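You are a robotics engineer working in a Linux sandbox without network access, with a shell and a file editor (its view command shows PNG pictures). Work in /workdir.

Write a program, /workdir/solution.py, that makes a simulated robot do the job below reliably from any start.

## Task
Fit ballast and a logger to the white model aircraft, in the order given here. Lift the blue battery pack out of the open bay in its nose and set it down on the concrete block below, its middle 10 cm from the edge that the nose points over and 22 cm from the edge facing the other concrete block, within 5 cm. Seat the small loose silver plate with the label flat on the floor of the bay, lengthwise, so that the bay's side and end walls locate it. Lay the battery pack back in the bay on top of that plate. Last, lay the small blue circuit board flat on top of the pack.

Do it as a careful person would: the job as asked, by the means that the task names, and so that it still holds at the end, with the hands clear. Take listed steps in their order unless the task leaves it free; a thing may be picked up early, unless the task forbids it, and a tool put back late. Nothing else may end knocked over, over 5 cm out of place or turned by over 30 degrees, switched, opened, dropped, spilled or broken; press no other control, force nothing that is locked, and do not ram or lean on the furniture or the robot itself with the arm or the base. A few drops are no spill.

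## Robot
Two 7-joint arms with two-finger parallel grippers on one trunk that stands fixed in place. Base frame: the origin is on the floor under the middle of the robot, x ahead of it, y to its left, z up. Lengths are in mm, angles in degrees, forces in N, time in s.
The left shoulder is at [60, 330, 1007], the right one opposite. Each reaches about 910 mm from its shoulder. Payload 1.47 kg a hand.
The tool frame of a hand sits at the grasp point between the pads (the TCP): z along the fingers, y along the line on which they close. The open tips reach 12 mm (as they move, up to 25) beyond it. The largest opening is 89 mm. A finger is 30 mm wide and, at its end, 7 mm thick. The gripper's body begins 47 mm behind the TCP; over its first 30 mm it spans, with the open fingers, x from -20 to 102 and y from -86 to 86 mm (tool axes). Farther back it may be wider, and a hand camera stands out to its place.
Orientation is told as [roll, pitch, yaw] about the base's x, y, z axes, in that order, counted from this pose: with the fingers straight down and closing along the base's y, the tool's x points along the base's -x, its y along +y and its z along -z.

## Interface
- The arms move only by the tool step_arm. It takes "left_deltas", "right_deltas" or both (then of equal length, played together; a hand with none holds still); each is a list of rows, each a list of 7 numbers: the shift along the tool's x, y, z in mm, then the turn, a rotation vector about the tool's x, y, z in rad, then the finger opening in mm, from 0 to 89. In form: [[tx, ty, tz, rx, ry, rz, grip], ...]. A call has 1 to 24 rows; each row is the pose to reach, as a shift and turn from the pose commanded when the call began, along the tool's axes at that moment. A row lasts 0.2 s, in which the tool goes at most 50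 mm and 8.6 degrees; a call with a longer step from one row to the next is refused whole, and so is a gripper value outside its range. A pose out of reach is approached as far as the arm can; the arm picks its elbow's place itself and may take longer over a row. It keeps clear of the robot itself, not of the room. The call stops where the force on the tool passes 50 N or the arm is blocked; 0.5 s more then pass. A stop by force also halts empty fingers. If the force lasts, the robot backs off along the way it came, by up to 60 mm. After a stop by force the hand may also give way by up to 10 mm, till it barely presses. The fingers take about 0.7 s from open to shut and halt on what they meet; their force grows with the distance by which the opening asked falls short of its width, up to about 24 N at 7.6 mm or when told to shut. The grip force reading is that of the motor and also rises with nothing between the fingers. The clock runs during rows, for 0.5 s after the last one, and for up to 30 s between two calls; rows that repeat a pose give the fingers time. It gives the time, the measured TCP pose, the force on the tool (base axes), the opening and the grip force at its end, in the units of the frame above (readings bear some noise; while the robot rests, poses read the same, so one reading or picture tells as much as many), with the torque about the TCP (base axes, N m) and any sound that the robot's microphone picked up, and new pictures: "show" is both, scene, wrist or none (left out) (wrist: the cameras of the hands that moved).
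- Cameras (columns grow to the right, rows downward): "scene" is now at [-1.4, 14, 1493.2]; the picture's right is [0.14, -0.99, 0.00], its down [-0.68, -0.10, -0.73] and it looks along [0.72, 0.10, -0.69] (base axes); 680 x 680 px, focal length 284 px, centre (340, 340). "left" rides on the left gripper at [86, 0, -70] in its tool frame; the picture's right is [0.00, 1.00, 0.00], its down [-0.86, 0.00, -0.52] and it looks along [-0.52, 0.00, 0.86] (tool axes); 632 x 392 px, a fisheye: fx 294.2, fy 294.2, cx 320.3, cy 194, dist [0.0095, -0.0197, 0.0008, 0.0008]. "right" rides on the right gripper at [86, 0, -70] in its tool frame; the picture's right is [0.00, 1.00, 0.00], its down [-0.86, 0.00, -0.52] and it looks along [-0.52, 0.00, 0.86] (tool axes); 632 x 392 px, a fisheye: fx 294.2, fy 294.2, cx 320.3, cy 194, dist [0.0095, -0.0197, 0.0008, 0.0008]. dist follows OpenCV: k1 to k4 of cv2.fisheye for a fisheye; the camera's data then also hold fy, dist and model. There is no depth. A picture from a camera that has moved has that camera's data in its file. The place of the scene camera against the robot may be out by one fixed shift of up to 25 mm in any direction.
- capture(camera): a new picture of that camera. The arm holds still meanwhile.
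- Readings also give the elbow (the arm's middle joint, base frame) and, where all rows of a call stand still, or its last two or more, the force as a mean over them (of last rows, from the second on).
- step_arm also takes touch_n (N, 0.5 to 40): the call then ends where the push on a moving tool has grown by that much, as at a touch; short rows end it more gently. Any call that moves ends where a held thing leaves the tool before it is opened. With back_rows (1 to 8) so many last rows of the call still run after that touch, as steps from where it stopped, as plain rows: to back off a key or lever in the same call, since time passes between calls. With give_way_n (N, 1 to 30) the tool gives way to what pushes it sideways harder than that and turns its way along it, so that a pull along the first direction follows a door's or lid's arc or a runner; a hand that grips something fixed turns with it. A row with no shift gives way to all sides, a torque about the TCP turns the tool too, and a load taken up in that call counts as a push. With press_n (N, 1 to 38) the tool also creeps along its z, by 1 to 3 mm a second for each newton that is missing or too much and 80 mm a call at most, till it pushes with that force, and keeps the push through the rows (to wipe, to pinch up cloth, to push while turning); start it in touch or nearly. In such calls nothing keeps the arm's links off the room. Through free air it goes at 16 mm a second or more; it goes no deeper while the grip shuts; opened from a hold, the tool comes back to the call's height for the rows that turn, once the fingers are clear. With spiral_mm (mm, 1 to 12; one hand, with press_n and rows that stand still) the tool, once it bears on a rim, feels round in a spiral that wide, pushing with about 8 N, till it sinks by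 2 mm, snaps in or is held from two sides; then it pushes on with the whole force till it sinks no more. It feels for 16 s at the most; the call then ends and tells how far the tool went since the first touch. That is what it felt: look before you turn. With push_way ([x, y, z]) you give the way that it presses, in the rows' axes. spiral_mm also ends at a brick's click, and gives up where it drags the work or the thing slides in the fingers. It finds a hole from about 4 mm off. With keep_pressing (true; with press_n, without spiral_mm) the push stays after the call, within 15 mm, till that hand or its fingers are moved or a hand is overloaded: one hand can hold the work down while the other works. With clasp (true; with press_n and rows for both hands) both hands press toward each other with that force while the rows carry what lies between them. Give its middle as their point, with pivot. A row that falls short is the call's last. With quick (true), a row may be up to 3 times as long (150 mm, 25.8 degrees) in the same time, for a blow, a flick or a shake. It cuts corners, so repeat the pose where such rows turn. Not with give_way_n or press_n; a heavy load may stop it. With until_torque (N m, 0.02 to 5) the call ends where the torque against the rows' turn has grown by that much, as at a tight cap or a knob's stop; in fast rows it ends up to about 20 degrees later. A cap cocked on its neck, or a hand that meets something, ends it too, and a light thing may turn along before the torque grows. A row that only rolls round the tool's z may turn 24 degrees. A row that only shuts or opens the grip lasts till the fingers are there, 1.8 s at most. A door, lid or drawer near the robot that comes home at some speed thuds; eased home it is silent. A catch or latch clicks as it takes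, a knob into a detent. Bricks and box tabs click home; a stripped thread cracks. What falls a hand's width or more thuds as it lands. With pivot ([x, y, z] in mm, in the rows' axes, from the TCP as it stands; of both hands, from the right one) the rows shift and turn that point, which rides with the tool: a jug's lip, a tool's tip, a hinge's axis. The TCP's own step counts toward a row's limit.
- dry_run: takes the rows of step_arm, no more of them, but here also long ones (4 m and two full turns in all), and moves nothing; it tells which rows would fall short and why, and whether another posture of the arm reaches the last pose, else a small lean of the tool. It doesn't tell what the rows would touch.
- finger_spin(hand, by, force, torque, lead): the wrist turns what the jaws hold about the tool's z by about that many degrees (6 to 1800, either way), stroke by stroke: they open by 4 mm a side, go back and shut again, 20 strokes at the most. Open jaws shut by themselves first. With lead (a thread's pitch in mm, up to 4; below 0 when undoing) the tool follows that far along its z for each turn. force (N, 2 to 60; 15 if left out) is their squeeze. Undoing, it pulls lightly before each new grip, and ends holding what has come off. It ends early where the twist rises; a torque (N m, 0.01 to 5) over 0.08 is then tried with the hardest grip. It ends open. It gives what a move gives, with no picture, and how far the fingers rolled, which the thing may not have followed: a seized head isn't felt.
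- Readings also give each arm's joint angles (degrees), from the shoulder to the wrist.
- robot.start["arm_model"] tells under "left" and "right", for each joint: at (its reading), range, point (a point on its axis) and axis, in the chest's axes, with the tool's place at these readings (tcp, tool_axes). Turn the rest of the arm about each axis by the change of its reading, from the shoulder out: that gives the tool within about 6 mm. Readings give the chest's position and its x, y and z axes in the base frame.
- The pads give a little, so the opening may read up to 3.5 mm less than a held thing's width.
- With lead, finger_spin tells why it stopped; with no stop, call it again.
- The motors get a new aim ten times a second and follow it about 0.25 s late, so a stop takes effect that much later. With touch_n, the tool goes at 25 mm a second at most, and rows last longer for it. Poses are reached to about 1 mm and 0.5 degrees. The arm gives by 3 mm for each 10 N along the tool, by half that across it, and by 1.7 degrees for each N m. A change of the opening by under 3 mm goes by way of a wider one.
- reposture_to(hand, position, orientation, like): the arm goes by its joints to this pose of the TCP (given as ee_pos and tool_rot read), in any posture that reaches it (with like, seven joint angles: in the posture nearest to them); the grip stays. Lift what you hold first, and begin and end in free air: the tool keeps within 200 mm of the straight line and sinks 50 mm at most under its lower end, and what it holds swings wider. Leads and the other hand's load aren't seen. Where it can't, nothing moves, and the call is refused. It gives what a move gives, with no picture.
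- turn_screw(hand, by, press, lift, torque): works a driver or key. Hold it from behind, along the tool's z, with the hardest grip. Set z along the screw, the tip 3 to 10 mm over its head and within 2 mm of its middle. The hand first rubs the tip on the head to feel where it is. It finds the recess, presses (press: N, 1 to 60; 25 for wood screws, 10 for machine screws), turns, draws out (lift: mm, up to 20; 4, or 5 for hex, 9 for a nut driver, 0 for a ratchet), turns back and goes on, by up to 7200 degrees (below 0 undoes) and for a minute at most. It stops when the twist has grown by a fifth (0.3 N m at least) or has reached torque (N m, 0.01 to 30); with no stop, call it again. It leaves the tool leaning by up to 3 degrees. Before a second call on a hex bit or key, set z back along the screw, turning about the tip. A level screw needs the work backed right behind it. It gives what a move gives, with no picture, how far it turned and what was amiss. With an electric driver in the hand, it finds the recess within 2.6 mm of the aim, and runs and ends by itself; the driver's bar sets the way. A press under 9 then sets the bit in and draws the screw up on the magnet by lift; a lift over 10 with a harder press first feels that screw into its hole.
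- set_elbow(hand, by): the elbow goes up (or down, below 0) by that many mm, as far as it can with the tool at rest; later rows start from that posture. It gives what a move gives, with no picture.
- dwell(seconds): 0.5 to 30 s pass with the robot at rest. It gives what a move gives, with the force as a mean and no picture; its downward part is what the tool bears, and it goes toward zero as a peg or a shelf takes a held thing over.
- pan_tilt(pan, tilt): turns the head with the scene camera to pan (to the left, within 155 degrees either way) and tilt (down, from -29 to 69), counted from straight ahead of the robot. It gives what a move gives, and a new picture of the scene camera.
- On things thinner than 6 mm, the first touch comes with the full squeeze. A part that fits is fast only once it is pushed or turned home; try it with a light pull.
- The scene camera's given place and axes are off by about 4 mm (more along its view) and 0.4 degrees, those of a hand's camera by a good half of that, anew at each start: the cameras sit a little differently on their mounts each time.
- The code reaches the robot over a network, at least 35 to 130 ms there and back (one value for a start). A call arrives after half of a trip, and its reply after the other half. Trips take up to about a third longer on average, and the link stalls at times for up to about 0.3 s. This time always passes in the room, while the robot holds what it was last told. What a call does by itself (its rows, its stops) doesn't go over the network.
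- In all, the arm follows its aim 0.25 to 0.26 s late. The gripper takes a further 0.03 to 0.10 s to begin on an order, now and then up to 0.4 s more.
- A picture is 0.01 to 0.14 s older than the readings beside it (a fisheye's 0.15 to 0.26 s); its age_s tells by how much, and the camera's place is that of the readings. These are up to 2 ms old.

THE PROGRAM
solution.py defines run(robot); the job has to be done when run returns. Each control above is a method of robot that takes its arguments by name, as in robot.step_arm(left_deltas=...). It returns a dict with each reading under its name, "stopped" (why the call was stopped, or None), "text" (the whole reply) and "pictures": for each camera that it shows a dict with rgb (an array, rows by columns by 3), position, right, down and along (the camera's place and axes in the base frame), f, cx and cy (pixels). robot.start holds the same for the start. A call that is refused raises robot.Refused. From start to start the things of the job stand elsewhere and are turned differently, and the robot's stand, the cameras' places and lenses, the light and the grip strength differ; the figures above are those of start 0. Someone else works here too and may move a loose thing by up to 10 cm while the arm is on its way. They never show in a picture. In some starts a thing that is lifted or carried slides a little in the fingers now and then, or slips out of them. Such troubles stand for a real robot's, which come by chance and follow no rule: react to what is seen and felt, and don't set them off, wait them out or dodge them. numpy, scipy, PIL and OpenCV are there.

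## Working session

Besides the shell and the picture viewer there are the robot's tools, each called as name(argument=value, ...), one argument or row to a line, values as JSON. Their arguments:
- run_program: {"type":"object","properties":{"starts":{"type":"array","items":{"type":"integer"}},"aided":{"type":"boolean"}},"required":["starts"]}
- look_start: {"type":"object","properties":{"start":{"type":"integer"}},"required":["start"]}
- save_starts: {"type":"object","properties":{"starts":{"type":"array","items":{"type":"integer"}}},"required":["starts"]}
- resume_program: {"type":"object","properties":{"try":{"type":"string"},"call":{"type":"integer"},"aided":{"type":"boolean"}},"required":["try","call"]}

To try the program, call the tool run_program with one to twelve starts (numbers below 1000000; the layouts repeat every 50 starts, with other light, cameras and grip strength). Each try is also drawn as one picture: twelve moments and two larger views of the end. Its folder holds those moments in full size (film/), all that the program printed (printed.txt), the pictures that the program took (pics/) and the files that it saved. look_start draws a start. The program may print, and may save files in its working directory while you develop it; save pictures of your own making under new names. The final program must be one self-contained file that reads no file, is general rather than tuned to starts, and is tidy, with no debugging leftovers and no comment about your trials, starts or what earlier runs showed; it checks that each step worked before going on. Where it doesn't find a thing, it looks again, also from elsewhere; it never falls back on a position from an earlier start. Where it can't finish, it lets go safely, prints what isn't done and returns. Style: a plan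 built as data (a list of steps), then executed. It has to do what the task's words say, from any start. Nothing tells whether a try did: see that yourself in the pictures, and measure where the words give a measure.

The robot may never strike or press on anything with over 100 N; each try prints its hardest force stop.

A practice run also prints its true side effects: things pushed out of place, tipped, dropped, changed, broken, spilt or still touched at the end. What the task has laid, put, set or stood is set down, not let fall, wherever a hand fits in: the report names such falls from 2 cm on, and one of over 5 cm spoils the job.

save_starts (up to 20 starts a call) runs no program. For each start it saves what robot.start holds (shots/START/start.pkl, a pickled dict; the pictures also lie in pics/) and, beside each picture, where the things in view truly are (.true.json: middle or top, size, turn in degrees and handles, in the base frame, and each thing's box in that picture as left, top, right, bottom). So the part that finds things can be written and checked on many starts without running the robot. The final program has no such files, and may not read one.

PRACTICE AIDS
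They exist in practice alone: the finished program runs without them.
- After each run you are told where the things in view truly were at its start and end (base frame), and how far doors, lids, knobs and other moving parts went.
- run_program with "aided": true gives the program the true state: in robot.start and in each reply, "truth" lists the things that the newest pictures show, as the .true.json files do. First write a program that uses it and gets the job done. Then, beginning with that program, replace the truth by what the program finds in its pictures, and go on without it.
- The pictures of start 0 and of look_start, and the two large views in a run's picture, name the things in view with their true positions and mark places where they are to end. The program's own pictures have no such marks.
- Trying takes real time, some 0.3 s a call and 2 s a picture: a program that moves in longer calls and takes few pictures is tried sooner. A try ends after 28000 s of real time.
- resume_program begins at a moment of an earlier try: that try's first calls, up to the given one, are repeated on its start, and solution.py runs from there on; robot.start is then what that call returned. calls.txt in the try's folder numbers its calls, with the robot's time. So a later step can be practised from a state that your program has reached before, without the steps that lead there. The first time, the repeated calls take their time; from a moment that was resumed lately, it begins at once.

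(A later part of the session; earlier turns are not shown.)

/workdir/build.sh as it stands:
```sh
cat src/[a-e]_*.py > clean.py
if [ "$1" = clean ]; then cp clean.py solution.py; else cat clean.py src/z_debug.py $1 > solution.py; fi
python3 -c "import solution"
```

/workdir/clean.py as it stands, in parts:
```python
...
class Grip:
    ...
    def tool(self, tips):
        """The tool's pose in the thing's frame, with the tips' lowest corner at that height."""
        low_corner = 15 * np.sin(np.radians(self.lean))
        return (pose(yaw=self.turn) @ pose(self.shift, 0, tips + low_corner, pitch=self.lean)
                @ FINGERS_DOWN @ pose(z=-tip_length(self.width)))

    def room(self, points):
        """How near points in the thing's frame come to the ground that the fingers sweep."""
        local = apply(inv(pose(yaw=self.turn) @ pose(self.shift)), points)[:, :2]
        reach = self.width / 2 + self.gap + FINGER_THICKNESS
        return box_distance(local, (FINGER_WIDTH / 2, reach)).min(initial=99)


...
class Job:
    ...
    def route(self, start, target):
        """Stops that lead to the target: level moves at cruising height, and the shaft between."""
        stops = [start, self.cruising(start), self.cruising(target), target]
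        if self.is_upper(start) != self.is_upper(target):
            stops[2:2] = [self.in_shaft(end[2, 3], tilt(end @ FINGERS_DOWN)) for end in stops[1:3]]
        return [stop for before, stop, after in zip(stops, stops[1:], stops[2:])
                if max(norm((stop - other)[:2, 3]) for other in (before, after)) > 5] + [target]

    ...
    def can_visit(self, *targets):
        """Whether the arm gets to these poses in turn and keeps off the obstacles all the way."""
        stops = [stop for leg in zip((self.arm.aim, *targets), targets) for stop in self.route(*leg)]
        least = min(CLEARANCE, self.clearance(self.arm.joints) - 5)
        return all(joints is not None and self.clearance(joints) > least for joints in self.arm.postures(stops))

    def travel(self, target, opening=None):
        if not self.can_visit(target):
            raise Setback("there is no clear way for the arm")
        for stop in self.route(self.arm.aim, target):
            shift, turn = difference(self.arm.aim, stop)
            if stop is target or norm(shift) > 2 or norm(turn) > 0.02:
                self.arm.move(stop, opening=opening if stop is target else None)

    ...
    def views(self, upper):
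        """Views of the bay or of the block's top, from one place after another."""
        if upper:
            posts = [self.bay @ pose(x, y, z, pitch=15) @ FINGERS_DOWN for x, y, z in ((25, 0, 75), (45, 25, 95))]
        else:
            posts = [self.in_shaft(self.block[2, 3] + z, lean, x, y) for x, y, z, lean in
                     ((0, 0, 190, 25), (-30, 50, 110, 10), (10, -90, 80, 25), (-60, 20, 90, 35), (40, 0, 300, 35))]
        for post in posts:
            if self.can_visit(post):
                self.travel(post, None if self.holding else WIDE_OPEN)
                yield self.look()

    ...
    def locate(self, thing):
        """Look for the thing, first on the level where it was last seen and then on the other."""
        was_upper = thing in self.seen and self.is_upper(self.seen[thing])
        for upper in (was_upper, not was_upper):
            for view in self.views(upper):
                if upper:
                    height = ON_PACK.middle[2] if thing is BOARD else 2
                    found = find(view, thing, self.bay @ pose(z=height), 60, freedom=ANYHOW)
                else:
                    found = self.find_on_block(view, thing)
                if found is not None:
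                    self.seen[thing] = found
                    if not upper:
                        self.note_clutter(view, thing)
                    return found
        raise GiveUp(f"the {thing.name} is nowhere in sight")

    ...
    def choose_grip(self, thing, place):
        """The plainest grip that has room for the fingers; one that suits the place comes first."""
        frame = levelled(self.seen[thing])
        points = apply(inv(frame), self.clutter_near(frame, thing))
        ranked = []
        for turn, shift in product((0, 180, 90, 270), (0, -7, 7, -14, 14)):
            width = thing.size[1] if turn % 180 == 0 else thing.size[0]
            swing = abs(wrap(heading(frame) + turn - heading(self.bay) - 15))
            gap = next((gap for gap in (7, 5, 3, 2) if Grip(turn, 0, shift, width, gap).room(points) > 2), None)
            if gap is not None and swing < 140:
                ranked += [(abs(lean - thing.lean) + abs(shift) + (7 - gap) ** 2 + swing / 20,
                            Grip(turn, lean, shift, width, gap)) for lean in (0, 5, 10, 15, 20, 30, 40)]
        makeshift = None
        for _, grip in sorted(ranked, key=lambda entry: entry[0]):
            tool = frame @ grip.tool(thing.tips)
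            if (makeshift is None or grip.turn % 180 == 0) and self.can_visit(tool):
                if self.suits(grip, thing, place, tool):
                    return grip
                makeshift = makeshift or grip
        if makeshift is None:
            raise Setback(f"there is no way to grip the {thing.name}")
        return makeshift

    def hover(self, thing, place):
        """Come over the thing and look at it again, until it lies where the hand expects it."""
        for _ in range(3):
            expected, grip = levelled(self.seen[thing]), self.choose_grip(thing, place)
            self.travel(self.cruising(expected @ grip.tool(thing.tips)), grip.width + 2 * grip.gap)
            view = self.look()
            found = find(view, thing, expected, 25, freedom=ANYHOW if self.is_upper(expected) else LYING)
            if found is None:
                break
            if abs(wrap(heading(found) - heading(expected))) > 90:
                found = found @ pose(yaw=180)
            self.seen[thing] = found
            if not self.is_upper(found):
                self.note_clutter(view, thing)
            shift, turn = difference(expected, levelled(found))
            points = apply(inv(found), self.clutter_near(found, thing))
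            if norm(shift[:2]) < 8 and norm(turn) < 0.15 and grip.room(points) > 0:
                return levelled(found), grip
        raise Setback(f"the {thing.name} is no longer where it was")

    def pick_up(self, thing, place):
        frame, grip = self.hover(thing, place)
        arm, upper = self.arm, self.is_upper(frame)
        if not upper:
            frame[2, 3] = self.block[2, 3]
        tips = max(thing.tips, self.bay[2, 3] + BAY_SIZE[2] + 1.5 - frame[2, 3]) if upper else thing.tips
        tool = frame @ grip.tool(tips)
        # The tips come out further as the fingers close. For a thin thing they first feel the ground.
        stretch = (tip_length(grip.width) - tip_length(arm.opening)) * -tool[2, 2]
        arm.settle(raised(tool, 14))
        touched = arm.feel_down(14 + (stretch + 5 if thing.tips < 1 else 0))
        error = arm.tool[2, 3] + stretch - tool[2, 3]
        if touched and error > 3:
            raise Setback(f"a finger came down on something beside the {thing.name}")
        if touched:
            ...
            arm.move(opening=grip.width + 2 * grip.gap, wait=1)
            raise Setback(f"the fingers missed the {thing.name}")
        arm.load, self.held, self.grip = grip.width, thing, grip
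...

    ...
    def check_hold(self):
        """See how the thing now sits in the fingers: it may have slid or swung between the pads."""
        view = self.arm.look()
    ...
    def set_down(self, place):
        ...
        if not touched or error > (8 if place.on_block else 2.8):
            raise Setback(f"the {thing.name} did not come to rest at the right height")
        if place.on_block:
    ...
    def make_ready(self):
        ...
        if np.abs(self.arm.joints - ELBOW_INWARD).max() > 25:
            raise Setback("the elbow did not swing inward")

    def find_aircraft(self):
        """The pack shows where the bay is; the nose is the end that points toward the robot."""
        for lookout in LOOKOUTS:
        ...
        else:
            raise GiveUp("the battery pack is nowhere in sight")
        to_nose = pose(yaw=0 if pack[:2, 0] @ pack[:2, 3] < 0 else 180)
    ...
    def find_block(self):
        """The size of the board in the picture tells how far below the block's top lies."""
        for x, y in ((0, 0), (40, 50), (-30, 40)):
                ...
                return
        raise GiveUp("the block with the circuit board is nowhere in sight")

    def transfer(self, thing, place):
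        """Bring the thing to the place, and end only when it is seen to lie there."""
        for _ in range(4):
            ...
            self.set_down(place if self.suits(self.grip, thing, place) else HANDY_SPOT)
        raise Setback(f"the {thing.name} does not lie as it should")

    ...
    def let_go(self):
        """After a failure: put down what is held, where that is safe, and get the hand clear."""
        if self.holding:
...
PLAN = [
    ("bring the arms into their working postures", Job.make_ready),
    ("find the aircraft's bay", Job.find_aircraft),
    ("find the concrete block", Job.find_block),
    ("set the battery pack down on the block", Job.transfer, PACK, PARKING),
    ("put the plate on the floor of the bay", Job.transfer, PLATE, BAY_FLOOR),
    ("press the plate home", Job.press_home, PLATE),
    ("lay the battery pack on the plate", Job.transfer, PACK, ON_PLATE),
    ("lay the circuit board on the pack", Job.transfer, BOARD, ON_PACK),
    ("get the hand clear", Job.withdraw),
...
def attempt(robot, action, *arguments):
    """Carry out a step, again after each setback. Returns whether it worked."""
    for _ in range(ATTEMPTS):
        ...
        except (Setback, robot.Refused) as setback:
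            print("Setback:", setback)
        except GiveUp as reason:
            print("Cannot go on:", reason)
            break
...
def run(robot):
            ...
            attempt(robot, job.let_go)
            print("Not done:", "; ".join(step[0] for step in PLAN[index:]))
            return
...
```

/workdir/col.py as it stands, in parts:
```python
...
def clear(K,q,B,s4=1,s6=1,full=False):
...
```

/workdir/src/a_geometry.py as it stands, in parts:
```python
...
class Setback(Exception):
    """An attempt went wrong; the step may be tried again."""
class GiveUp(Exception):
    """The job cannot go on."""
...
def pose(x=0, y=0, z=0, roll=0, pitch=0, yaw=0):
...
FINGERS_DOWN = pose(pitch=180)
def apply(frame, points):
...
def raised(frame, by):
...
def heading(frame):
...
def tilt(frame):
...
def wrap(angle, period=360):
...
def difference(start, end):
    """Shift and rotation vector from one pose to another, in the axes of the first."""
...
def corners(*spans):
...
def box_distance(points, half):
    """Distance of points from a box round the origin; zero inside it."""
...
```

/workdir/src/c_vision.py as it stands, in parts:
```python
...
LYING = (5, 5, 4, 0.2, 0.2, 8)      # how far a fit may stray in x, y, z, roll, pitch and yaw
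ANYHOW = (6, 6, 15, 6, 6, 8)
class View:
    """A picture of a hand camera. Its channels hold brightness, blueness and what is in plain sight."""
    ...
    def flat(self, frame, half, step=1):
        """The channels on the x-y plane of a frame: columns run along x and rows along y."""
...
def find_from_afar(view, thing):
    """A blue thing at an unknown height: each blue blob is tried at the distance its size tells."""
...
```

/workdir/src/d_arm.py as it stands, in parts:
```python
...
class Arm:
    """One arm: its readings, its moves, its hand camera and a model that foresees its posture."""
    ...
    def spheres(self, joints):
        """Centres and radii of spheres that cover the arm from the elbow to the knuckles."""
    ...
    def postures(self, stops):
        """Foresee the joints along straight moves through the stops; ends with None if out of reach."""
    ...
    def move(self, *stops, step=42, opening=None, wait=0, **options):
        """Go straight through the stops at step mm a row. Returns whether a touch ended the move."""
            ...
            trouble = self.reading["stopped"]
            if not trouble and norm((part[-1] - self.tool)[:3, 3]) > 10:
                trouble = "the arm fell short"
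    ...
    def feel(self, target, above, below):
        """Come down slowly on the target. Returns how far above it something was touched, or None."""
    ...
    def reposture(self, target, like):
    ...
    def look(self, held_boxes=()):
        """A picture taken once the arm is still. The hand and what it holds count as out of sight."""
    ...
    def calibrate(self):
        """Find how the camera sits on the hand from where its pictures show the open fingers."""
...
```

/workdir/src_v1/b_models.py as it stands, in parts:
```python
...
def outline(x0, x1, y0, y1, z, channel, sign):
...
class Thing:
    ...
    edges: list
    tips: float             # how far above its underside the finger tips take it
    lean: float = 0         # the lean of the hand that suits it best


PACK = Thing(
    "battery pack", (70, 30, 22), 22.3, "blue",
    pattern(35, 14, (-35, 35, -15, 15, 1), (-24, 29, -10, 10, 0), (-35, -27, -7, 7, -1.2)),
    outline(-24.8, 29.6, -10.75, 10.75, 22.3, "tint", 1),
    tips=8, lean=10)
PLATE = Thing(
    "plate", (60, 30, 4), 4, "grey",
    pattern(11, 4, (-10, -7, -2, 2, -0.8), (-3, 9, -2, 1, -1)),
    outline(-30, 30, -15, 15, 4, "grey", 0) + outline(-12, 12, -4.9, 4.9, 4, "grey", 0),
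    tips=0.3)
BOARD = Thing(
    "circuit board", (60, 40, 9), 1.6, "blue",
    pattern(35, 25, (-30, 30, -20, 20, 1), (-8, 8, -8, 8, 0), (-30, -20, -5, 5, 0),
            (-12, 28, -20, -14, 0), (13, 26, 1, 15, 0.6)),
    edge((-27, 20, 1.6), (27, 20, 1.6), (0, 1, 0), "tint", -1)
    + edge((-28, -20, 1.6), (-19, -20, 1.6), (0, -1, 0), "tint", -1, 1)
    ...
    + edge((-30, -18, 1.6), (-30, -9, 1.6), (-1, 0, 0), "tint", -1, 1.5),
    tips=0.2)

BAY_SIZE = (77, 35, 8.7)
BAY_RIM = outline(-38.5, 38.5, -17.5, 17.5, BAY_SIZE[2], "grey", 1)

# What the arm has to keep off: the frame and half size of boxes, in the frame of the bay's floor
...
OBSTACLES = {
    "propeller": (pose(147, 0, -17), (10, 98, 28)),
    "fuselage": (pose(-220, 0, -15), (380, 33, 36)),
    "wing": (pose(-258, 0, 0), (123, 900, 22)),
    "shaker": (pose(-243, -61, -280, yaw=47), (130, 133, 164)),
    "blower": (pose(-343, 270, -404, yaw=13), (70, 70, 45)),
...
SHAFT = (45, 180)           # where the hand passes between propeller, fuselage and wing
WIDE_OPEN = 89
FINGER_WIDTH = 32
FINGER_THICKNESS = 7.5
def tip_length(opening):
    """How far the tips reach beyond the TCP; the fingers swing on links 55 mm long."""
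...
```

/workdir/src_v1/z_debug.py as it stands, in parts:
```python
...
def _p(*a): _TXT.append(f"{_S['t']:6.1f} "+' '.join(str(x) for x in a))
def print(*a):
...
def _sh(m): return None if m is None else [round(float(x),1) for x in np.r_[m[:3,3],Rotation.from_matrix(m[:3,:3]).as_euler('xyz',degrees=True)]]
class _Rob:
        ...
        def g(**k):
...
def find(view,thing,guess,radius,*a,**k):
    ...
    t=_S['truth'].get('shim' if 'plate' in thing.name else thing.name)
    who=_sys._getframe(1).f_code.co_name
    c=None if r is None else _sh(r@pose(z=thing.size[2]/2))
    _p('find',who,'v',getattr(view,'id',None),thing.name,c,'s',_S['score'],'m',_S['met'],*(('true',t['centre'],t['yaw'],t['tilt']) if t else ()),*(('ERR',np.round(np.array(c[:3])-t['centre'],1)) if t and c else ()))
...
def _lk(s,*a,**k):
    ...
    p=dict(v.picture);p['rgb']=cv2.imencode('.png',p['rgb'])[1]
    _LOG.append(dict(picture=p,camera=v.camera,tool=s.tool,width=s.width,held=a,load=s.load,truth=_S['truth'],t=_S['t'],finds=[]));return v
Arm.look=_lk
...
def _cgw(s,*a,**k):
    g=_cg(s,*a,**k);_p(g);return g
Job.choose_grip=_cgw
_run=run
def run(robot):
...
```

```bash
cd /workdir; sed -i 's/norm((part\[-1\] - self.tool)\[:3, 3\]) > 10/norm((part[-1] - self.tool)[:3, 3]) > 20/' src/d_arm.py; cat > src/e_job.py <<'E'

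# ---------------------------------------------------------------- places and grips

BAY, BLOCK = "bay", "block"


@dataclass(frozen=True, eq=False)
class Place:
    ground: object          # what it lies on: the bay, the block or the pack
    middle: np.ndarray      # the pose there that a thing should have
    play: tuple             # how far off it may end along x, y and z
    support: tuple = (np.inf, np.inf)   # length and width of the face that bears it
    around: float = 0       # how much higher the surroundings of that face are
    dip: float = 0          # how far the thing is tilted to the nose as it is let go
    via: object = None      # a place where a thing from the block is first taken in a better grip


PARKING = Place(BLOCK, pose(-100, -220), (33, 33, 8))
HANDY_SPOT = Place(BLOCK, pose(-110, -110), (60, 60, 12))
# On the ground only the very tips get hold of the plate. Across the pack the pads reach round its ends.
ACROSS_PACK = Place(PACK, pose(z=PACK.size[2], yaw=90), (12, 20, 6), PACK.size[:2], -PACK.size[2])
# The bay has room for the plate and one finger, so that end goes in first.
BAY_FLOOR = Place(BAY, pose(), (10, 3.5, 4), BAY_SIZE[:2], BAY_SIZE[2], dip=10, via=ACROSS_PACK)
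ON_PLATE = Place(BAY, pose(z=PLATE.size[2]), (4.5, 3.5, 2.4), BAY_SIZE[:2], BAY_SIZE[2] - PLATE.size[2])
ON_PACK = Place(PACK, pose(1.5, 0, PACK.size[2]), (8, 5, 6), PACK.size[:2], -PACK.size[2])


@dataclass(frozen=True)
class Grip:
    turn: float             # of the hand against the thing: 0 or 180 across it, 90 or 270 along it
    lean: float
    shift: float            # along the pads, off the thing's middle
    width: float
    gap: float              # between each open finger and the thing

    @property
    def opening(self):
        return self.width + 2 * self.gap

    @property
    def across(self):
        return self.turn % 180 == 0

    def tool(self, tips):
        """The tool's pose in the thing's frame, with the tips' lowest corner at that height."""
        low_corner = 15 * np.sin(np.radians(self.lean))
        return (pose(yaw=self.turn) @ pose(self.shift, 0, tips + low_corner, pitch=self.lean)
                @ FINGERS_DOWN @ pose(z=-tip_length(self.width)))

    def room(self, points):
        """How near points in the thing's frame come to the ground that the fingers sweep."""
        local = apply(inv(pose(yaw=self.turn) @ pose(self.shift)), points)[:, :2]
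        return box_distance(local, (FINGER_WIDTH / 2, self.opening / 2 + FINGER_THICKNESS)).min(initial=99)


def levelled(frame):
    return pose(*frame[:3, 3], yaw=heading(frame))


def box_of(thing, frame, margin):
    length, width, height = thing.size
    x, y = length / 2 + margin, width / 2 + margin
    return apply(frame, corners((-x, x), (-y, y), (0, height)))


def underside(thing):
    return corners(*(np.linspace(-0.5, 0.5, 15) * size for size in thing.size[:2]), [0])


def finger_tips(opening):
    pad, back = opening / 2, opening / 2 + FINGER_THICKNESS
    return corners((-15, 15), (-back, -pad - 3, -pad, pad, pad + 3, back), [tip_length(opening)])


# ---------------------------------------------------------------- the job

ATTEMPTS = 10
CRUISE = 65                 # least height of the TCP over block or bay on level moves
CLEARANCE = 12              # the least room between the arm and an obstacle
GRID = (250, 2)             # half size in cells and cell size of the map of the block's top
FUMBLES = ((0, 0), (0, 1.5), (0, -1.5), (-2.5, 0), (2.5, 0), (-1, 3), (-1, -3))     # offsets tried at a place

RIGHT_REST = pose(280, -420, 1280) @ FINGERS_DOWN
LOOKOUTS = [pose(x, y, 1200, pitch=30, yaw=150) @ FINGERS_DOWN
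            for x, y in ((520, 80), (480, -60), (540, 220), (400, 80))]
ELBOW_INWARD = (100, 60, -128, 97, 72, 96, -42)


class Job:
    def __init__(self, robot):
        self.arm, self.idle_arm = Arm(robot, "left"), Arm(robot, "right")
        self.seen = {}          # bay, block or thing: where it was last seen or put
        self.held = self.grip = self.in_hand = self.bound_for = None
        self.clutter = np.zeros((2 * GRID[0] + 1,) * 2, bool)

    @property
    def bay(self):
        return self.seen[BAY]

    @property
    def block(self):
        return self.seen[BLOCK]

    def level_of(self, frame):
        return BAY if frame[2, 3] > self.bay[2, 3] - 40 else BLOCK

    def height_of(self, frame):
        return frame[2, 3] - self.seen[self.level_of(frame)][2, 3]

    def correct_level(self, level, error):
        """A touch tells heights better than the camera: shift all that is known on that level."""
        self.seen = {name: raised(frame, error * (self.level_of(frame) == level)) for name, frame in self.seen.items()}

    def lies_at(self, frame, place):
        local = inv(self.seen[place.ground] @ place.middle) @ frame
        lengthwise = place.ground == BLOCK or abs(wrap(heading(local), 180)) < 8
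        return lengthwise and tilt(local) < 5 and (np.abs(local[:3, 3]) < place.play).all()

    # ---- getting about

    def swing(self, tool):
        """How far the hand is turned from its usual heading, with the camera toward the tail."""
        return wrap(heading(tool @ FINGERS_DOWN) - heading(self.bay))

    def cruising(self, tool):
        return raised(tool, max(0, CRUISE - self.height_of(tool)))

    def in_shaft(self, height, lean, x=0, y=0, swing=0):
        above_bay = height - self.bay[2, 3]
        return self.bay @ pose(SHAFT[0] + x, SHAFT[1] + y, above_bay, pitch=lean, yaw=swing) @ FINGERS_DOWN

    def route(self, start, target):
        """Stops that lead to the target: level moves at cruising height, and the shaft between."""
        ends = [self.cruising(start), self.cruising(target)]
        if self.level_of(start) != self.level_of(target):
            ends[1:1] = [self.in_shaft(end[2, 3], tilt(end @ FINGERS_DOWN), swing=self.swing(end) / 2) for end in ends]
        return ends + [target]

    def clearance(self, joints):
        centres, radii = self.arm.spheres(joints)
        return min((box_distance(apply(inv(self.bay @ frame), centres), half) - radii).min()
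                   for frame, half in OBSTACLES.values())

    def can_visit(self, *targets):
        """Whether the arm gets to these poses in turn and keeps off the obstacles all the way."""
        if any(abs(self.swing(target) - 15) > 140 for target in targets):
            return False
        stops = [stop for leg in zip((self.arm.aim, *targets), targets) for stop in self.route(*leg)]
        least = min(CLEARANCE, self.clearance(self.arm.joints) - 5)
        return all(joints is not None and self.clearance(joints) > least for joints in self.arm.postures(stops))

    def rise(self):
        if self.height_of(self.arm.aim) < CRUISE - 5:
            self.arm.move(self.cruising(self.arm.aim), step=12)

    def travel(self, target, opening=None):
        self.rise()
        if not self.can_visit(target):
            raise Setback("there is no clear way for the arm")
        # Each stop is given twice, so that the arm cuts no corner.
        self.arm.move(*np.repeat(self.route(self.arm.aim, target)[1:-1], 2, axis=0), opening=opening)

    # ---- looking

    def views(self, level):
        """Views of the bay or of the block's top, from one place after another."""
        if level == BAY:
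            posts = [self.bay @ pose(x, y, z, pitch=15) @ FINGERS_DOWN for x, y, z in ((25, 0, 75), (45, 25, 95))]
        else:
            posts = [self.in_shaft(self.block[2, 3] + z, lean, x, y) for x, y, z, lean in
                     ((0, 0, 190, 25), (-30, 50, 110, 10), (10, -90, 80, 25), (-60, 20, 90, 35), (40, 0, 300, 35))]
        for post in posts:
            if self.can_visit(post):
                self.travel(post, WIDE_OPEN)
                yield self.arm.look()

    def note_clutter(self, view):
        """Mark on the map what has a colour and is none of the things of the job."""
        boxes = [box_of(thing, frame, 3) for thing, frame in self.seen.items()
                 if thing in (PACK, BOARD) and self.level_of(frame) == BLOCK]
        maps = view.flat(self.block, *GRID)
        unknown = View(view.picture, view.camera, boxes).flat(self.block, *GRID)["sight"] == 1
        self.clutter = np.where(maps["sight"] == 1, (np.abs(maps["blue"]) > 0.18) & unknown, self.clutter)

    def clutter_near(self, frame, thing):
        """Points within a hand's reach of the frame that are taken up by other things on the block."""
        rows, columns = np.nonzero(self.clutter)
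        points = np.vstack([apply(self.block, np.c_[columns - GRID[0], rows - GRID[0], 0 * rows] * GRID[1]),
                            *(apply(self.seen[other], underside(other)) for other in (PACK, PLATE, BOARD)
                              if other is not thing and other in self.seen)])
        near = (norm(points - frame[:3, 3], axis=1) < 140) & (self.height_of(frame) < 15)
        return points[near & (self.level_of(frame) == BLOCK)]

    def spot(self, view, thing, level):
        """Look for the thing in a view of a level, first where it was last. Returns whether it is seen."""
        guesses = [(self.bay @ pose(z=BAY_SIZE[2]), 70, ANYHOW) if level == BAY
                   else (self.block @ pose(-130, -160), 230, LYING)]
        if thing in self.seen and self.level_of(self.seen[thing]) == level:
            guesses.insert(0, (levelled(self.seen[thing]), 15, ANYHOW if (thing, level) == (PACK, BAY) else LYING))
        for guess, radius, freedom in guesses:
            found = find(view, thing, guess, radius, freedom=freedom)
            if found is not None:
                if freedom is LYING:
                    found[2, 3] = guess[2, 3]
                if abs(wrap(heading(found) - heading(guess))) > 90:
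                    found = found @ pose(yaw=180)
                self.seen[thing] = found
                if level == BLOCK:
                    self.note_clutter(view)
                return True
        return False

    def locate(self, thing):
        """Look for the thing, first on the level where it was last and then on the other."""
        was_upper = thing in self.seen and self.level_of(self.seen[thing]) == BAY
        for level in (BAY, BLOCK) if was_upper else (BLOCK, BAY):
            if any(self.spot(view, thing, level) for view in self.views(level)):
                return self.seen[thing]
        raise GiveUp(f"the {thing.name} is nowhere in sight")

    # ---- where to let go

    def free_spots(self, thing, grip, place):
        """Poses on the block, near the middle of the place, with room for the thing and the hand."""
        middle = self.block @ place.middle
        points = self.clutter_near(middle, thing)
        offsets = np.linspace(-0.75, 0.75, 7) * place.play[0]
        ranked = []
        for x, y, swing in product(offsets, offsets, range(-90, 106, 15)):
            turn = swing - grip.turn
            goal = pose(*apply(middle, (x, y, 0)), yaw=heading(self.bay) + turn)
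            local = apply(inv(goal), points)
            room = min(box_distance(local[:, :2], np.divide(thing.size[:2], 2)).min(initial=99),
                       grip.room(local), Grip(0, 0, 0, thing.size[1], 7).room(local))
            if room > 4:
                ranked.append((np.hypot(x, y) + 2 * max(0, 18 - room) + abs(wrap(turn, 180)) / 6, goal))
        return [goal for _, goal in sorted(ranked, key=lambda entry: entry[0])]

    def release_pose(self, thing, grip, in_hand, place, *via):
        """A reachable pose of the tool in which the thing or a finger just rests on the place, or None."""
        ground = self.seen[place.ground]
        if place.ground == BLOCK:
            tools = [goal @ inv(in_hand) for goal in self.free_spots(thing, grip, place)]
        else:
            make_room = -FINGER_THICKNESS / 2 if place.dip and not grip.across else 0
            goal = levelled(ground) @ place.middle @ pose(make_room, pitch=place.dip)
            tools = sorted((goal @ pose(yaw=yaw) @ inv(in_hand) for yaw in (0, 180)),
                           key=lambda tool: abs(self.swing(tool) - 15))
        lowest = np.vstack([apply(in_hand, underside(thing)), finger_tips(grip.width)])
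        for tool in tools:
            local = apply(inv(levelled(ground)) @ tool, lowest)
            beside = (2 * np.abs(local[:, :2]) > place.support).any(axis=1)
            tool = raised(tool, (place.middle[2, 3] + place.around * beside - local[:, 2]).max())
            if self.can_visit(*via, tool):
                return tool
        return None

    # ---- picking up

    def ground_under(self, frame):
        """How far above a thing's underside the finger tips meet the block or the walls of the bay."""
        return BAY_SIZE[2] * (self.level_of(frame) == BAY) - self.height_of(frame)

    def grips(self, thing):
        """The grips that have room for the fingers, the plainest first."""
        frame = levelled(self.seen[thing])
        points = apply(inv(frame), self.clutter_near(frame, thing))
        ranked = []
        for turn, shift in product((0, 180, 90, 270), (0, -7, 7, -14, 14)):
            width = thing.size[1] if turn % 180 == 0 else thing.size[0]
            if self.level_of(frame) == BLOCK and self.height_of(frame) > 15 and turn % 180 == 0:
                continue
            swing = abs(self.swing(frame @ pose(yaw=turn) @ FINGERS_DOWN) - 15)
            gaps = [gap for gap in ((3,) if self.level_of(frame) == BAY else (7, 5, 3, 2))
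                    if Grip(turn, 0, shift, width, gap).room(points) > 2]
            ranked += [(lean + abs(shift) + (7 - gap) ** 2 + swing / 20, Grip(turn, lean, shift, width, gap))
                       for gap in gaps[:1] for lean in (0, 5, 10, 15, 20, 30, 40)]
        return [grip for _, grip in sorted(ranked, key=lambda entry: entry[0])]

    def choose_grip(self, thing, place):
        """A grip, and the place to which it brings the thing: the one asked for, or one on the way."""
        frame = levelled(self.seen[thing])
        tips = max(thing.tips, self.ground_under(frame))
        on_block = self.level_of(frame) == BLOCK and self.height_of(frame) < 15
        grips = self.grips(thing)
        for stop in filter(None, (place.via if on_block else None, place, HANDY_SPOT)):
            for grip in grips:
                tool = frame @ grip.tool(tips)
                if self.can_visit(tool) and self.release_pose(thing, grip, inv(grip.tool(tips)), stop, tool) is not None:
                    return grip, stop
        raise Setback(f"there is no way to grip the {thing.name}")

    def hover(self, thing, place):
        """Come over the thing and look at it again, until it lies where the hand expects it."""
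        for _ in range(3):
            expected = levelled(self.seen[thing])
            grip, self.bound_for = self.choose_grip(thing, place)
            self.travel(self.cruising(expected @ grip.tool(0)), grip.opening)
            if not self.spot(self.arm.look(), thing, self.level_of(expected)):
                break
            found = levelled(self.seen[thing])
            shift, turn = difference(expected, found)
            points = apply(inv(found), self.clutter_near(found, thing))
            if norm(shift[:2]) < 8 and norm(turn) < 0.15 and grip.room(points) > 0:
                return found, grip
        raise Setback(f"the {thing.name} is no longer where it was")

    def pick_up(self, thing, place):
        arm = self.arm
        frame, grip = self.hover(thing, place)
        ground = self.ground_under(frame)
        tips = max(thing.tips, ground)
        # The tips come out further as the fingers close.
        stretch = (tip_length(grip.width) - tip_length(grip.opening)) * np.cos(np.radians(grip.lean))
        tool = raised(frame @ grip.tool(tips), -stretch)
        error = arm.feel(tool, max(thing.size[2] - tips, 0) + 7, 6 if tips == ground else 0)
        if error is not None and error > 3:
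            raise Setback(f"a finger came down on something beside the {thing.name}")
        if error is not None and tips == ground and self.level_of(frame) == BLOCK:
            self.correct_level(BLOCK, error)
        arm.move(raised(tool, (error or 0) + stretch - 0.7))
        arm.move(opening=0, wait=1)
        if abs(arm.width - grip.width) > 3.5:
            arm.move(opening=grip.opening + 6, wait=1)
            raise Setback(f"the fingers missed the {thing.name}")
        arm.loaded, self.held, self.grip = True, thing, grip
        self.in_hand = inv(grip.tool(tips))
        self.in_hand[[0, 2], 3] = (inv(arm.tool) @ self.seen[thing])[[0, 2], 3]

    # ---- setting down

    def check_hold(self):
        """See how the thing now sits in the fingers: it may have slid or swung between the pads."""
        view = self.arm.look()
        view.channels["sight"][:] = 1
        freedom = (8, 1, 5, 0.5, 4, 1) if self.grip.across else (1, 8, 5, 4, 0.5, 1)
        found = find(view, self.held, self.arm.tool @ self.in_hand, 25, [0], freedom)
        if found is not None:
            self.in_hand = inv(self.arm.tool) @ found

    def aim_at(self, place):
        tool = self.release_pose(self.held, self.grip, self.in_hand, place)
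        if tool is None:
            raise Setback(f"there is no way to set the {self.held.name} down")
        return tool

    def set_down(self):
        """Set the load down where it is bound for. If that fails, it will be put on the block."""
        arm, thing = self.arm, self.held
        place, self.bound_for = self.bound_for, HANDY_SPOT
        self.travel(self.cruising(self.aim_at(place)))
        self.check_hold()
        tool, ground = self.aim_at(place), self.seen[place.ground]
        for offset in FUMBLES:
            error = arm.feel(pose(*ground[:2, :2] @ offset) @ tool, max(place.around, 4) + 5, place.play[2] + 4)
            if error is None or abs(error) < place.play[2]:
                break
        if error is None or abs(error) >= place.play[2]:
            raise Setback(f"the {thing.name} did not come to rest at the right height")
        if place is PARKING:
            self.correct_level(BLOCK, error)
        self.seen[thing] = levelled(arm.tool @ self.in_hand)
        self.seen[thing][2, 3] = (self.seen[place.ground] @ place.middle)[2, 3]
        arm.loaded = False
        arm.move(opening=self.grip.width + 4, wait=2)

    def feels_seated(self, thing):
        """Press lightly on the thing; the height of the touch tells whether it lies flat in the bay."""
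        tool = self.seen[thing] @ pose(yaw=heading(self.bay) - heading(self.seen[thing])) @ Grip(0, 12, 0, 0, 0).tool(0)
        tool = raised(tool, thing.size[2] - self.height_of(self.seen[thing]))
        self.travel(self.cruising(tool), opening=0)
        error = self.arm.feel(tool, 14, 7)
        return error is not None and abs(error) < 2.5

    # ---- the steps of the plan

    def make_ready(self):
        self.idle_arm.move(RIGHT_REST)
        self.arm.reposture(LOOKOUTS[0], ELBOW_INWARD)
        if np.abs(self.arm.joints - ELBOW_INWARD).max() > 25:
            raise Setback("the elbow did not swing inward")

    def find_aircraft(self):
        """The pack shows where the bay is; the nose is the end that points toward the robot."""
        for lookout in LOOKOUTS:
            self.arm.move(lookout)
            pack = find_from_afar(self.arm.look(), PACK)
            if pack is not None:
                break
        else:
            raise GiveUp("the battery pack is nowhere in sight")
        self.seen[PACK] = self.seen[BAY] = levelled(pack) @ pose(yaw=0 if pack[:2, 0] @ pack[:2, 3] < 0 else 180)
        self.seen[BAY] = levelled(self.locate(PACK))
        self.arm.calibrate()
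        self.seen[BAY] = levelled(self.locate(PACK))

    def find_block(self):
        """The size of the board in the picture tells how far below the block's top lies."""
        for x, y in ((0, 0), (40, 50), (-30, 40)):
            self.travel(self.in_shaft(self.bay[2, 3] + CRUISE, 25, x, y))
            view = self.arm.look()
            board = find_from_afar(view, BOARD)
            if board is None:
                continue
            block = find_block(view, self.bay @ pose(*SHAFT, board[2, 3] - self.bay[2, 3]))
            if block is not None:
                self.seen[BLOCK], self.seen[BOARD] = block, board
                return
        raise GiveUp("the block with the circuit board is nowhere in sight")

    def survey_block(self):
        """See from near by how high the block is and what lies on it."""
        for index, view in enumerate(self.views(BLOCK)):
            if index == 0 and (board := find_from_afar(view, BOARD)) is not None:
                self.correct_level(BLOCK, self.height_of(board))
                self.seen[BOARD] = board
            self.note_clutter(view)
            if self.spot(view, PLATE, BLOCK):
                return
        raise Setback("the plate is not seen on the block")

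    def transfer(self, thing, place):
        """Bring the thing to the place, and end only when it is seen to lie there."""
        for _ in range(4):
            if not self.arm.loaded:
                if self.lies_at(self.locate(thing), place):
                    return
                self.pick_up(thing, place)
            self.set_down()
        raise Setback(f"the {thing.name} does not lie as it should")

    def seat(self, thing, place):
        self.transfer(thing, place)
        if not self.feels_seated(thing):
            self.pick_up(thing, place)
            raise Setback(f"the {thing.name} did not feel seated")

    def withdraw(self):
        self.travel(self.in_shaft(self.bay[2, 3] + 150, 25, 60), WIDE_OPEN)

    def let_go(self):
        """After a failure: put what is held on the block and get the hand clear."""
        if self.arm.loaded:
            self.bound_for = HANDY_SPOT
            self.set_down()
        if BAY in self.seen:
            self.withdraw()


PLAN = [
    ("bring the arms into their working postures", Job.make_ready),
    ("find the aircraft's bay", Job.find_aircraft),
    ("find the concrete block", Job.find_block),
    ("see what lies on the block", Job.survey_block),
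    ("set the battery pack down on the block", Job.transfer, PACK, PARKING),
    ("seat the plate on the floor of the bay", Job.seat, PLATE, BAY_FLOOR),
    ("lay the battery pack on the plate", Job.transfer, PACK, ON_PLATE),
    ("lay the circuit board on the pack", Job.transfer, BOARD, ON_PACK),
    ("get the hand clear", Job.withdraw),
]


def attempt(robot, action, *arguments):
    """Carry out a step, again after each setback. Returns whether it worked."""
    for _ in range(ATTEMPTS):
        try:
            action(*arguments)
            return True
        except (Setback, robot.Refused) as setback:
            print("Setback:", setback)
        except GiveUp as reason:
            print("Cannot go on:", reason)
            break
    return False


def run(robot):
    job = Job(robot)
    for index, (title, action, *arguments) in enumerate(PLAN):
        if not attempt(robot, action, job, *arguments):
            attempt(robot, job.let_go)
            print("Not done:", "; ".join(step[0] for step in PLAN[index:]))
            return
        print("Done:", title)
E
python3 - <<'E'
s=open('src/b_models.py').read()
s=s.replace("tips=8, lean=10)","tips=6.5)").replace("tips=0.3)","tips=-8)").replace("tips=0.2)","tips=-3)")
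s=s.replace("    tips: float             # how far above its underside the finger tips take it\n    lean: float = 0         # the lean of the hand that suits it best\n","    tips: float             # how far above its underside the finger tips take it, if they can\n")
s=s.replace('BAY_RIM = outline(-38.5, 38.5, -17.5, 17.5, BAY_SIZE[2], "grey", 1)\n','')
open('src/b_models.py','w').write(s)
s=open('src/z_debug.py').read()
s='\n'.join(l for l in s.split('\n') if 'BAY_RIM' not in l)
s=s.replace("load=s.load,","load=s.loaded or None,").replace("_p(g);return g","_p(g[0],[n for n,v in globals().items() if v is g[1]]);return g")
s=s.replace("who=_sys._getframe(1).f_code.co_name","who=_sys._getframe(1).f_code.co_name\n    if who=='spot': who=_sys._getframe(2).f_code.co_name.replace('<genexpr>','locate')+str(int(radius))")
s=s.replace("_run=run","""_feel=Arm.feel
def _fw(s,t,a,b):
    r=_feel(s,t,a,b);_p('feel',_sys._getframe(1).f_code.co_name,_sh(t),'err',None if r is None else round(r,1),'xy',np.round((s.tool-t)[:2,3],1).tolist());return r
Arm.feel=_fw
_run=run""")
open('src/z_debug.py','w').write(s)
E
sh build.sh
```

```text
(no output)
```

run_program(
  starts=[0,12,1,6,16,22],
  aided=true,
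)

```text
start 0: the program ran to its end; ended at 189 s after 105 calls; force stops 0; side effects: none; picture: runs/008_start0/film.png
truly, at the start (base frame, mm): battery pack middle [593.0, 74.0, 1005.0], turned -124.0 degrees; concrete block top top [537.0, -14.0, 550.0], turned -135.0 degrees; shim middle [490.0, -46.0, 552.0], turned 46.0 degrees; aircraft battery bay top [593.0, 74.0, 994.0], turned -124.0 degrees; circuit board middle [513.0, -104.0, 554.0], turned -141.0 degrees; aircraft propeller middle [474.0, 163.0, 976.0], turned to -0.0 degrees (shut 0.0, open 360.0); right wing middle [563.0, -396.0, 979.0], turned to 0.0 degrees (shut -5.0, open 5.0)
truly, at the end (base frame, mm): battery pack middle [593.0, 73.0, 1009.0], turned -125.0 degrees; concrete block top top [537.0, -14.0, 550.0], turned -135.0 degrees; aircraft battery bay top [593.0, 74.0, 994.0], turned -124.0 degrees; circuit board middle [592.0, 74.0, 1025.0], turned -34.0 degrees; aircraft propeller middle [474.0, 163.0, 976.0], turned to -0.0 degrees (shut 0.0, open 360.0); right wing middle [563.0, -396.0, 979.0], turned to 0.0 degrees (shut -5.0, open 5.0)
truly, parts that move: aircraft propeller turns from 0 (shut) to 360 (open) degrees: -0 at the start, -0 to -0 on the way, -0 at the end; right wing turns from -5 (shut) to 5 (open) degrees: 0 at the start, 0 to 0 on the way, 0 at the end; model aircraft slides from -6 (shut) to 6 (open) mm: -0 at the start, -0.2 to -0 on the way, -0.1 at the end; blue cooling blower speed dial turns from 0 (shut) to 100 (open) degrees: 0 at the start, 0 to 0 on the way, 0 at the end

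start 12: the program ran to its end; ended at 126 s after 78 calls; force stops 0; side effects: none; picture: runs/008_start12/film.png
truly, at the start (base frame, mm): battery pack middle [699.0, 109.0, 1005.0], turned -124.0 degrees; concrete block top top [643.0, 21.0, 550.0], turned -135.0 degrees; shim middle [577.0, -15.0, 552.0], turned -28.0 degrees; aircraft battery bay top [699.0, 109.0, 994.0], turned -124.0 degrees; circuit board middle [653.0, -42.0, 554.0], turned 93.0 degrees; aircraft propeller middle [580.0, 198.0, 976.0], turned to -0.0 degrees (shut 0.0, open 360.0)
truly, at the end (base frame, mm): battery pack middle [691.0, 67.0, 561.0], turned -124.0 degrees; concrete block top top [643.0, 21.0, 550.0], turned -135.0 degrees; shim middle [690.0, 67.0, 574.0], turned 56.0 degrees; aircraft battery bay top [699.0, 109.0, 995.0], turned -124.0 degrees; circuit board middle [653.0, -42.0, 554.0], turned 93.0 degrees; aircraft propeller middle [580.0, 198.0, 976.0], turned to -0.0 degrees (shut 0.0, open 360.0); right wing middle [669.0, -360.0, 979.0], turned to 0.0 degrees (shut -5.0, open 5.0)
truly, parts that move: aircraft propeller turns from 0 (shut) to 360 (open) degrees: -0 at the start, -0 to -0 on the way, -0 at the end; model aircraft slides from -6 (shut) to 6 (open) mm: -0 at the start, -0.2 to -0 on the way, 0 at the end; right wing turns from -5 (shut) to 5 (open) degrees: 0 at the start, 0 to 0 on the way, 0 at the end; blue cooling blower speed dial turns from 0 (shut) to 100 (open) degrees: 0 at the start, 0 to 0 on the way, 0 at the end
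67.4 Setback: there is no clear way for the arm
103.2 Setback: there is no way to grip the plate
105.5 Setback: there is no way to grip the plate
107.8 Setback: there is no way to grip the plate
110.1 Setback: there is no way to grip the plate
112.4 Setback: there is no way to grip the plate
114.7 Setback: there is no way to grip the plate
117.0 Setback: there is no way to grip the plate
119.5 Setback: there is no way to grip the plate
121.7 Setback: there is no way to grip the plate
126.0 Not done: seat the plate on the floor of the bay; lay the battery pack on the plate; lay the circuit board on the pack; get the hand clear

start 1: the program ran to its end; ended at 246 s after 142 calls; force stops 0; side effects: none; picture: runs/008_start1/film.png
truly, at the start (base frame, mm): battery pack middle [663.0, 145.0, 1005.0], turned -124.0 degrees; concrete block top top [608.0, 57.0, 550.0], turned -135.0 degrees; shim middle [537.0, 32.0, 552.0], turned -97.0 degrees; aircraft battery bay top [663.0, 145.0, 994.0], turned -124.0 degrees; circuit board middle [576.0, -44.0, 554.0], turned 2.0 degrees; aircraft propeller middle [544.0, 234.0, 976.0], turned to -0.0 degrees (shut 0.0, open 360.0)
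truly, at the end (base frame, mm): battery pack middle [662.0, 144.0, 1009.0], turned -125.0 degrees; concrete block top top [608.0, 57.0, 550.0], turned -135.0 degrees; shim middle [669.0, 140.0, 996.0], turned 146.0 degrees; aircraft battery bay top [663.0, 145.0, 994.0], turned -124.0 degrees; circuit board middle [662.0, 144.0, 1025.0], turned -35.0 degrees; aircraft propeller middle [544.0, 234.0, 976.0], turned to -0.0 degrees (shut 0.0, open 360.0); right wing middle [634.0, -325.0, 979.0], turned to 0.0 degrees (shut -5.0, open 5.0); right aileron middle [525.0, -622.0, 966.0], turned to -0.1 degrees (shut -20.0, open 20.0)
truly, parts that move: aircraft propeller turns from 0 (shut) to 360 (open) degrees: -0 at the start, -0 to -0 on the way, -0 at the end; right aileron turns from -20 (shut) to 20 (open) degrees: -0 at the start, -0.1 to -0 on the way, -0.1 at the end; model aircraft slides from -6 (shut) to 6 (open) mm: -0 at the start, -0.2 to -0 on the way, -0.1 at the end; right wing turns from -5 (shut) to 5 (open) degrees: 0 at the start, 0 to 0 on the way, 0 at the end; blue cooling blower speed dial turns from 0 (shut) to 100 (open) degrees: 0 at the start, 0 to 0 on the way, 0 at the end
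38.7 Setback: the load slipped out of the fingers
46.4 Setback: a finger came down on something beside the battery pack
88.7 Setback: the load slipped out of the fingers
103.7 Setback: there is no clear way for the arm

start 6: the program ran to its end; ended at 210 s after 112 calls; force stops 0; side effects: none; picture: runs/008_start6/film.png
truly, at the start (base frame, mm): battery pack middle [557.0, 109.0, 1005.0], turned -124.0 degrees; concrete block top top [502.0, 21.0, 550.0], turned -135.0 degrees; shim middle [416.0, 26.0, 552.0], turned -172.0 degrees; aircraft battery bay top [557.0, 109.0, 994.0], turned -124.0 degrees; circuit board middle [475.0, -105.0, 554.0], turned -96.0 degrees; right wing middle [528.0, -360.0, 979.0], turned to 0.0 degrees (shut -5.0, open 5.0); aircraft propeller middle [438.0, 198.0, 976.0], turned to -0.0 degrees (shut 0.0, open 360.0)
truly, at the end (base frame, mm): battery pack middle [557.0, 107.0, 1009.0], turned -124.0 degrees; concrete block top top [502.0, 21.0, 550.0], turned -135.0 degrees; shim middle [562.0, 107.0, 996.0], turned 147.0 degrees; aircraft battery bay top [557.0, 109.0, 994.0], turned -124.0 degrees; circuit board middle [556.0, 108.0, 1025.0], turned -34.0 degrees; aircraft propeller middle [438.0, 198.0, 976.0], turned to -0.0 degrees (shut 0.0, open 360.0); right wing middle [528.0, -360.0, 979.0], turned to 0.0 degrees (shut -5.0, open 5.0); right aileron middle [419.0, -657.0, 966.0], turned to -0.1 degrees (shut -20.0, open 20.0)
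truly, parts that move: right wing turns from -5 (shut) to 5 (open) degrees: 0 at the start, 0 to 0 on the way, 0 at the end; aircraft propeller turns from 0 (shut) to 360 (open) degrees: -0 at the start, -0 to -0 on the way, -0 at the end; right aileron turns from -20 (shut) to 20 (open) degrees: -0 at the start, -0.1 to -0 on the way, -0.1 at the end; model aircraft slides from -6 (shut) to 6 (open) mm: -0 at the start, -0.2 to -0 on the way, -0.1 at the end; blue cooling blower speed dial turns from 0 (shut) to 100 (open) degrees: 0 at the start, 0 to 0 on the way, 0 at the end
137.4 Setback: the load slipped out of the fingers

start 16: the program ran to its end; ended at 225 s after 128 calls; force stops 0; side effects: none; picture: runs/008_start16/film.png
truly, at the start (base frame, mm): battery pack middle [557.0, 109.0, 1005.0], turned -124.0 degrees; concrete block top top [502.0, 21.0, 550.0], turned -135.0 degrees; shim middle [416.0, -38.0, 552.0], turned 127.0 degrees; aircraft battery bay top [557.0, 109.0, 994.0], turned -124.0 degrees; circuit board middle [479.0, -67.0, 554.0], turned -137.0 degrees; aircraft propeller middle [438.0, 198.0, 976.0], turned to -0.0 degrees (shut 0.0, open 360.0)
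truly, at the end (base frame, mm): battery pack middle [557.0, 108.0, 1009.0], turned -124.0 degrees; concrete block top top [502.0, 21.0, 550.0], turned -135.0 degrees; aircraft battery bay top [557.0, 109.0, 994.0], turned -124.0 degrees; circuit board middle [554.0, 108.0, 1025.0], turned -35.0 degrees; aircraft propeller middle [438.0, 198.0, 976.0], turned to -0.0 degrees (shut 0.0, open 360.0); right wing middle [528.0, -360.0, 979.0], turned to 0.0 degrees (shut -5.0, open 5.0); right aileron middle [419.0, -657.0, 966.0], turned to -0.1 degrees (shut -20.0, open 20.0)
truly, parts that move: aircraft propeller turns from 0 (shut) to 360 (open) degrees: -0 at the start, -0 to -0 on the way, -0 at the end; right wing turns from -5 (shut) to 5 (open) degrees: 0 at the start, 0 to 0 on the way, 0 at the end; right aileron turns from -20 (shut) to 20 (open) degrees: -0 at the start, -0.1 to -0 on the way, -0.1 at the end; model aircraft slides from -6 (shut) to 6 (open) mm: -0 at the start, -0.2 to -0 on the way, -0.1 at the end; blue cooling blower speed dial turns from 0 (shut) to 100 (open) degrees: 0 at the start, 0 to 0 on the way, 0 at the end
96.2 Setback: the load slipped out of the fingers

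start 22: the program ran to its end; ended at 206 s after 110 calls; force stops 0; side effects: none; picture: runs/008_start22/film.png
truly, at the start (base frame, mm): battery pack middle [628.0, 109.0, 1005.0], turned -124.0 degrees; concrete block top top [573.0, 21.0, 550.0], turned -135.0 degrees; shim middle [508.0, -41.0, 552.0], turned 137.0 degrees; aircraft battery bay top [628.0, 109.0, 994.0], turned -124.0 degrees; circuit board middle [532.0, -8.0, 554.0], turned -55.0 degrees; right wing middle [599.0, -360.0, 979.0], turned to 0.0 degrees (shut -5.0, open 5.0); aircraft propeller middle [509.0, 198.0, 976.0], turned to -0.0 degrees (shut 0.0, open 360.0)
truly, at the end (base frame, mm): battery pack middle [628.0, 109.0, 1009.0], turned -125.0 degrees; concrete block top top [573.0, 21.0, 550.0], turned -135.0 degrees; shim middle [634.0, 106.0, 996.0], turned -33.0 degrees; aircraft battery bay top [628.0, 109.0, 994.0], turned -124.0 degrees; circuit board middle [628.0, 110.0, 1025.0], turned -35.0 degrees; aircraft propeller middle [509.0, 198.0, 976.0], turned to -0.0 degrees (shut 0.0, open 360.0); right wing middle [599.0, -360.0, 979.0], turned to 0.0 degrees (shut -5.0, open 5.0); right aileron middle [490.0, -657.0, 966.0], turned to -0.1 degrees (shut -20.0, open 20.0)
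truly, parts that move: right wing turns from -5 (shut) to 5 (open) degrees: 0 at the start, 0 to 0 on the way, 0 at the end; aircraft propeller turns from 0 (shut) to 360 (open) degrees: -0 at the start, -0 to -0 on the way, -0 at the end; right aileron turns from -20 (shut) to 20 (open) degrees: -0 at the start, -0.1 to -0 on the way, -0.1 at the end; model aircraft slides from -6 (shut) to 6 (open) mm: -0 at the start, -0.2 to -0 on the way, -0.1 at the end; blue cooling blower speed dial turns from 0 (shut) to 100 (open) degrees: 0 at the start, 0 to 0 on the way, 0 at the end
39.8 Setback: the load slipped out of the fingers
```

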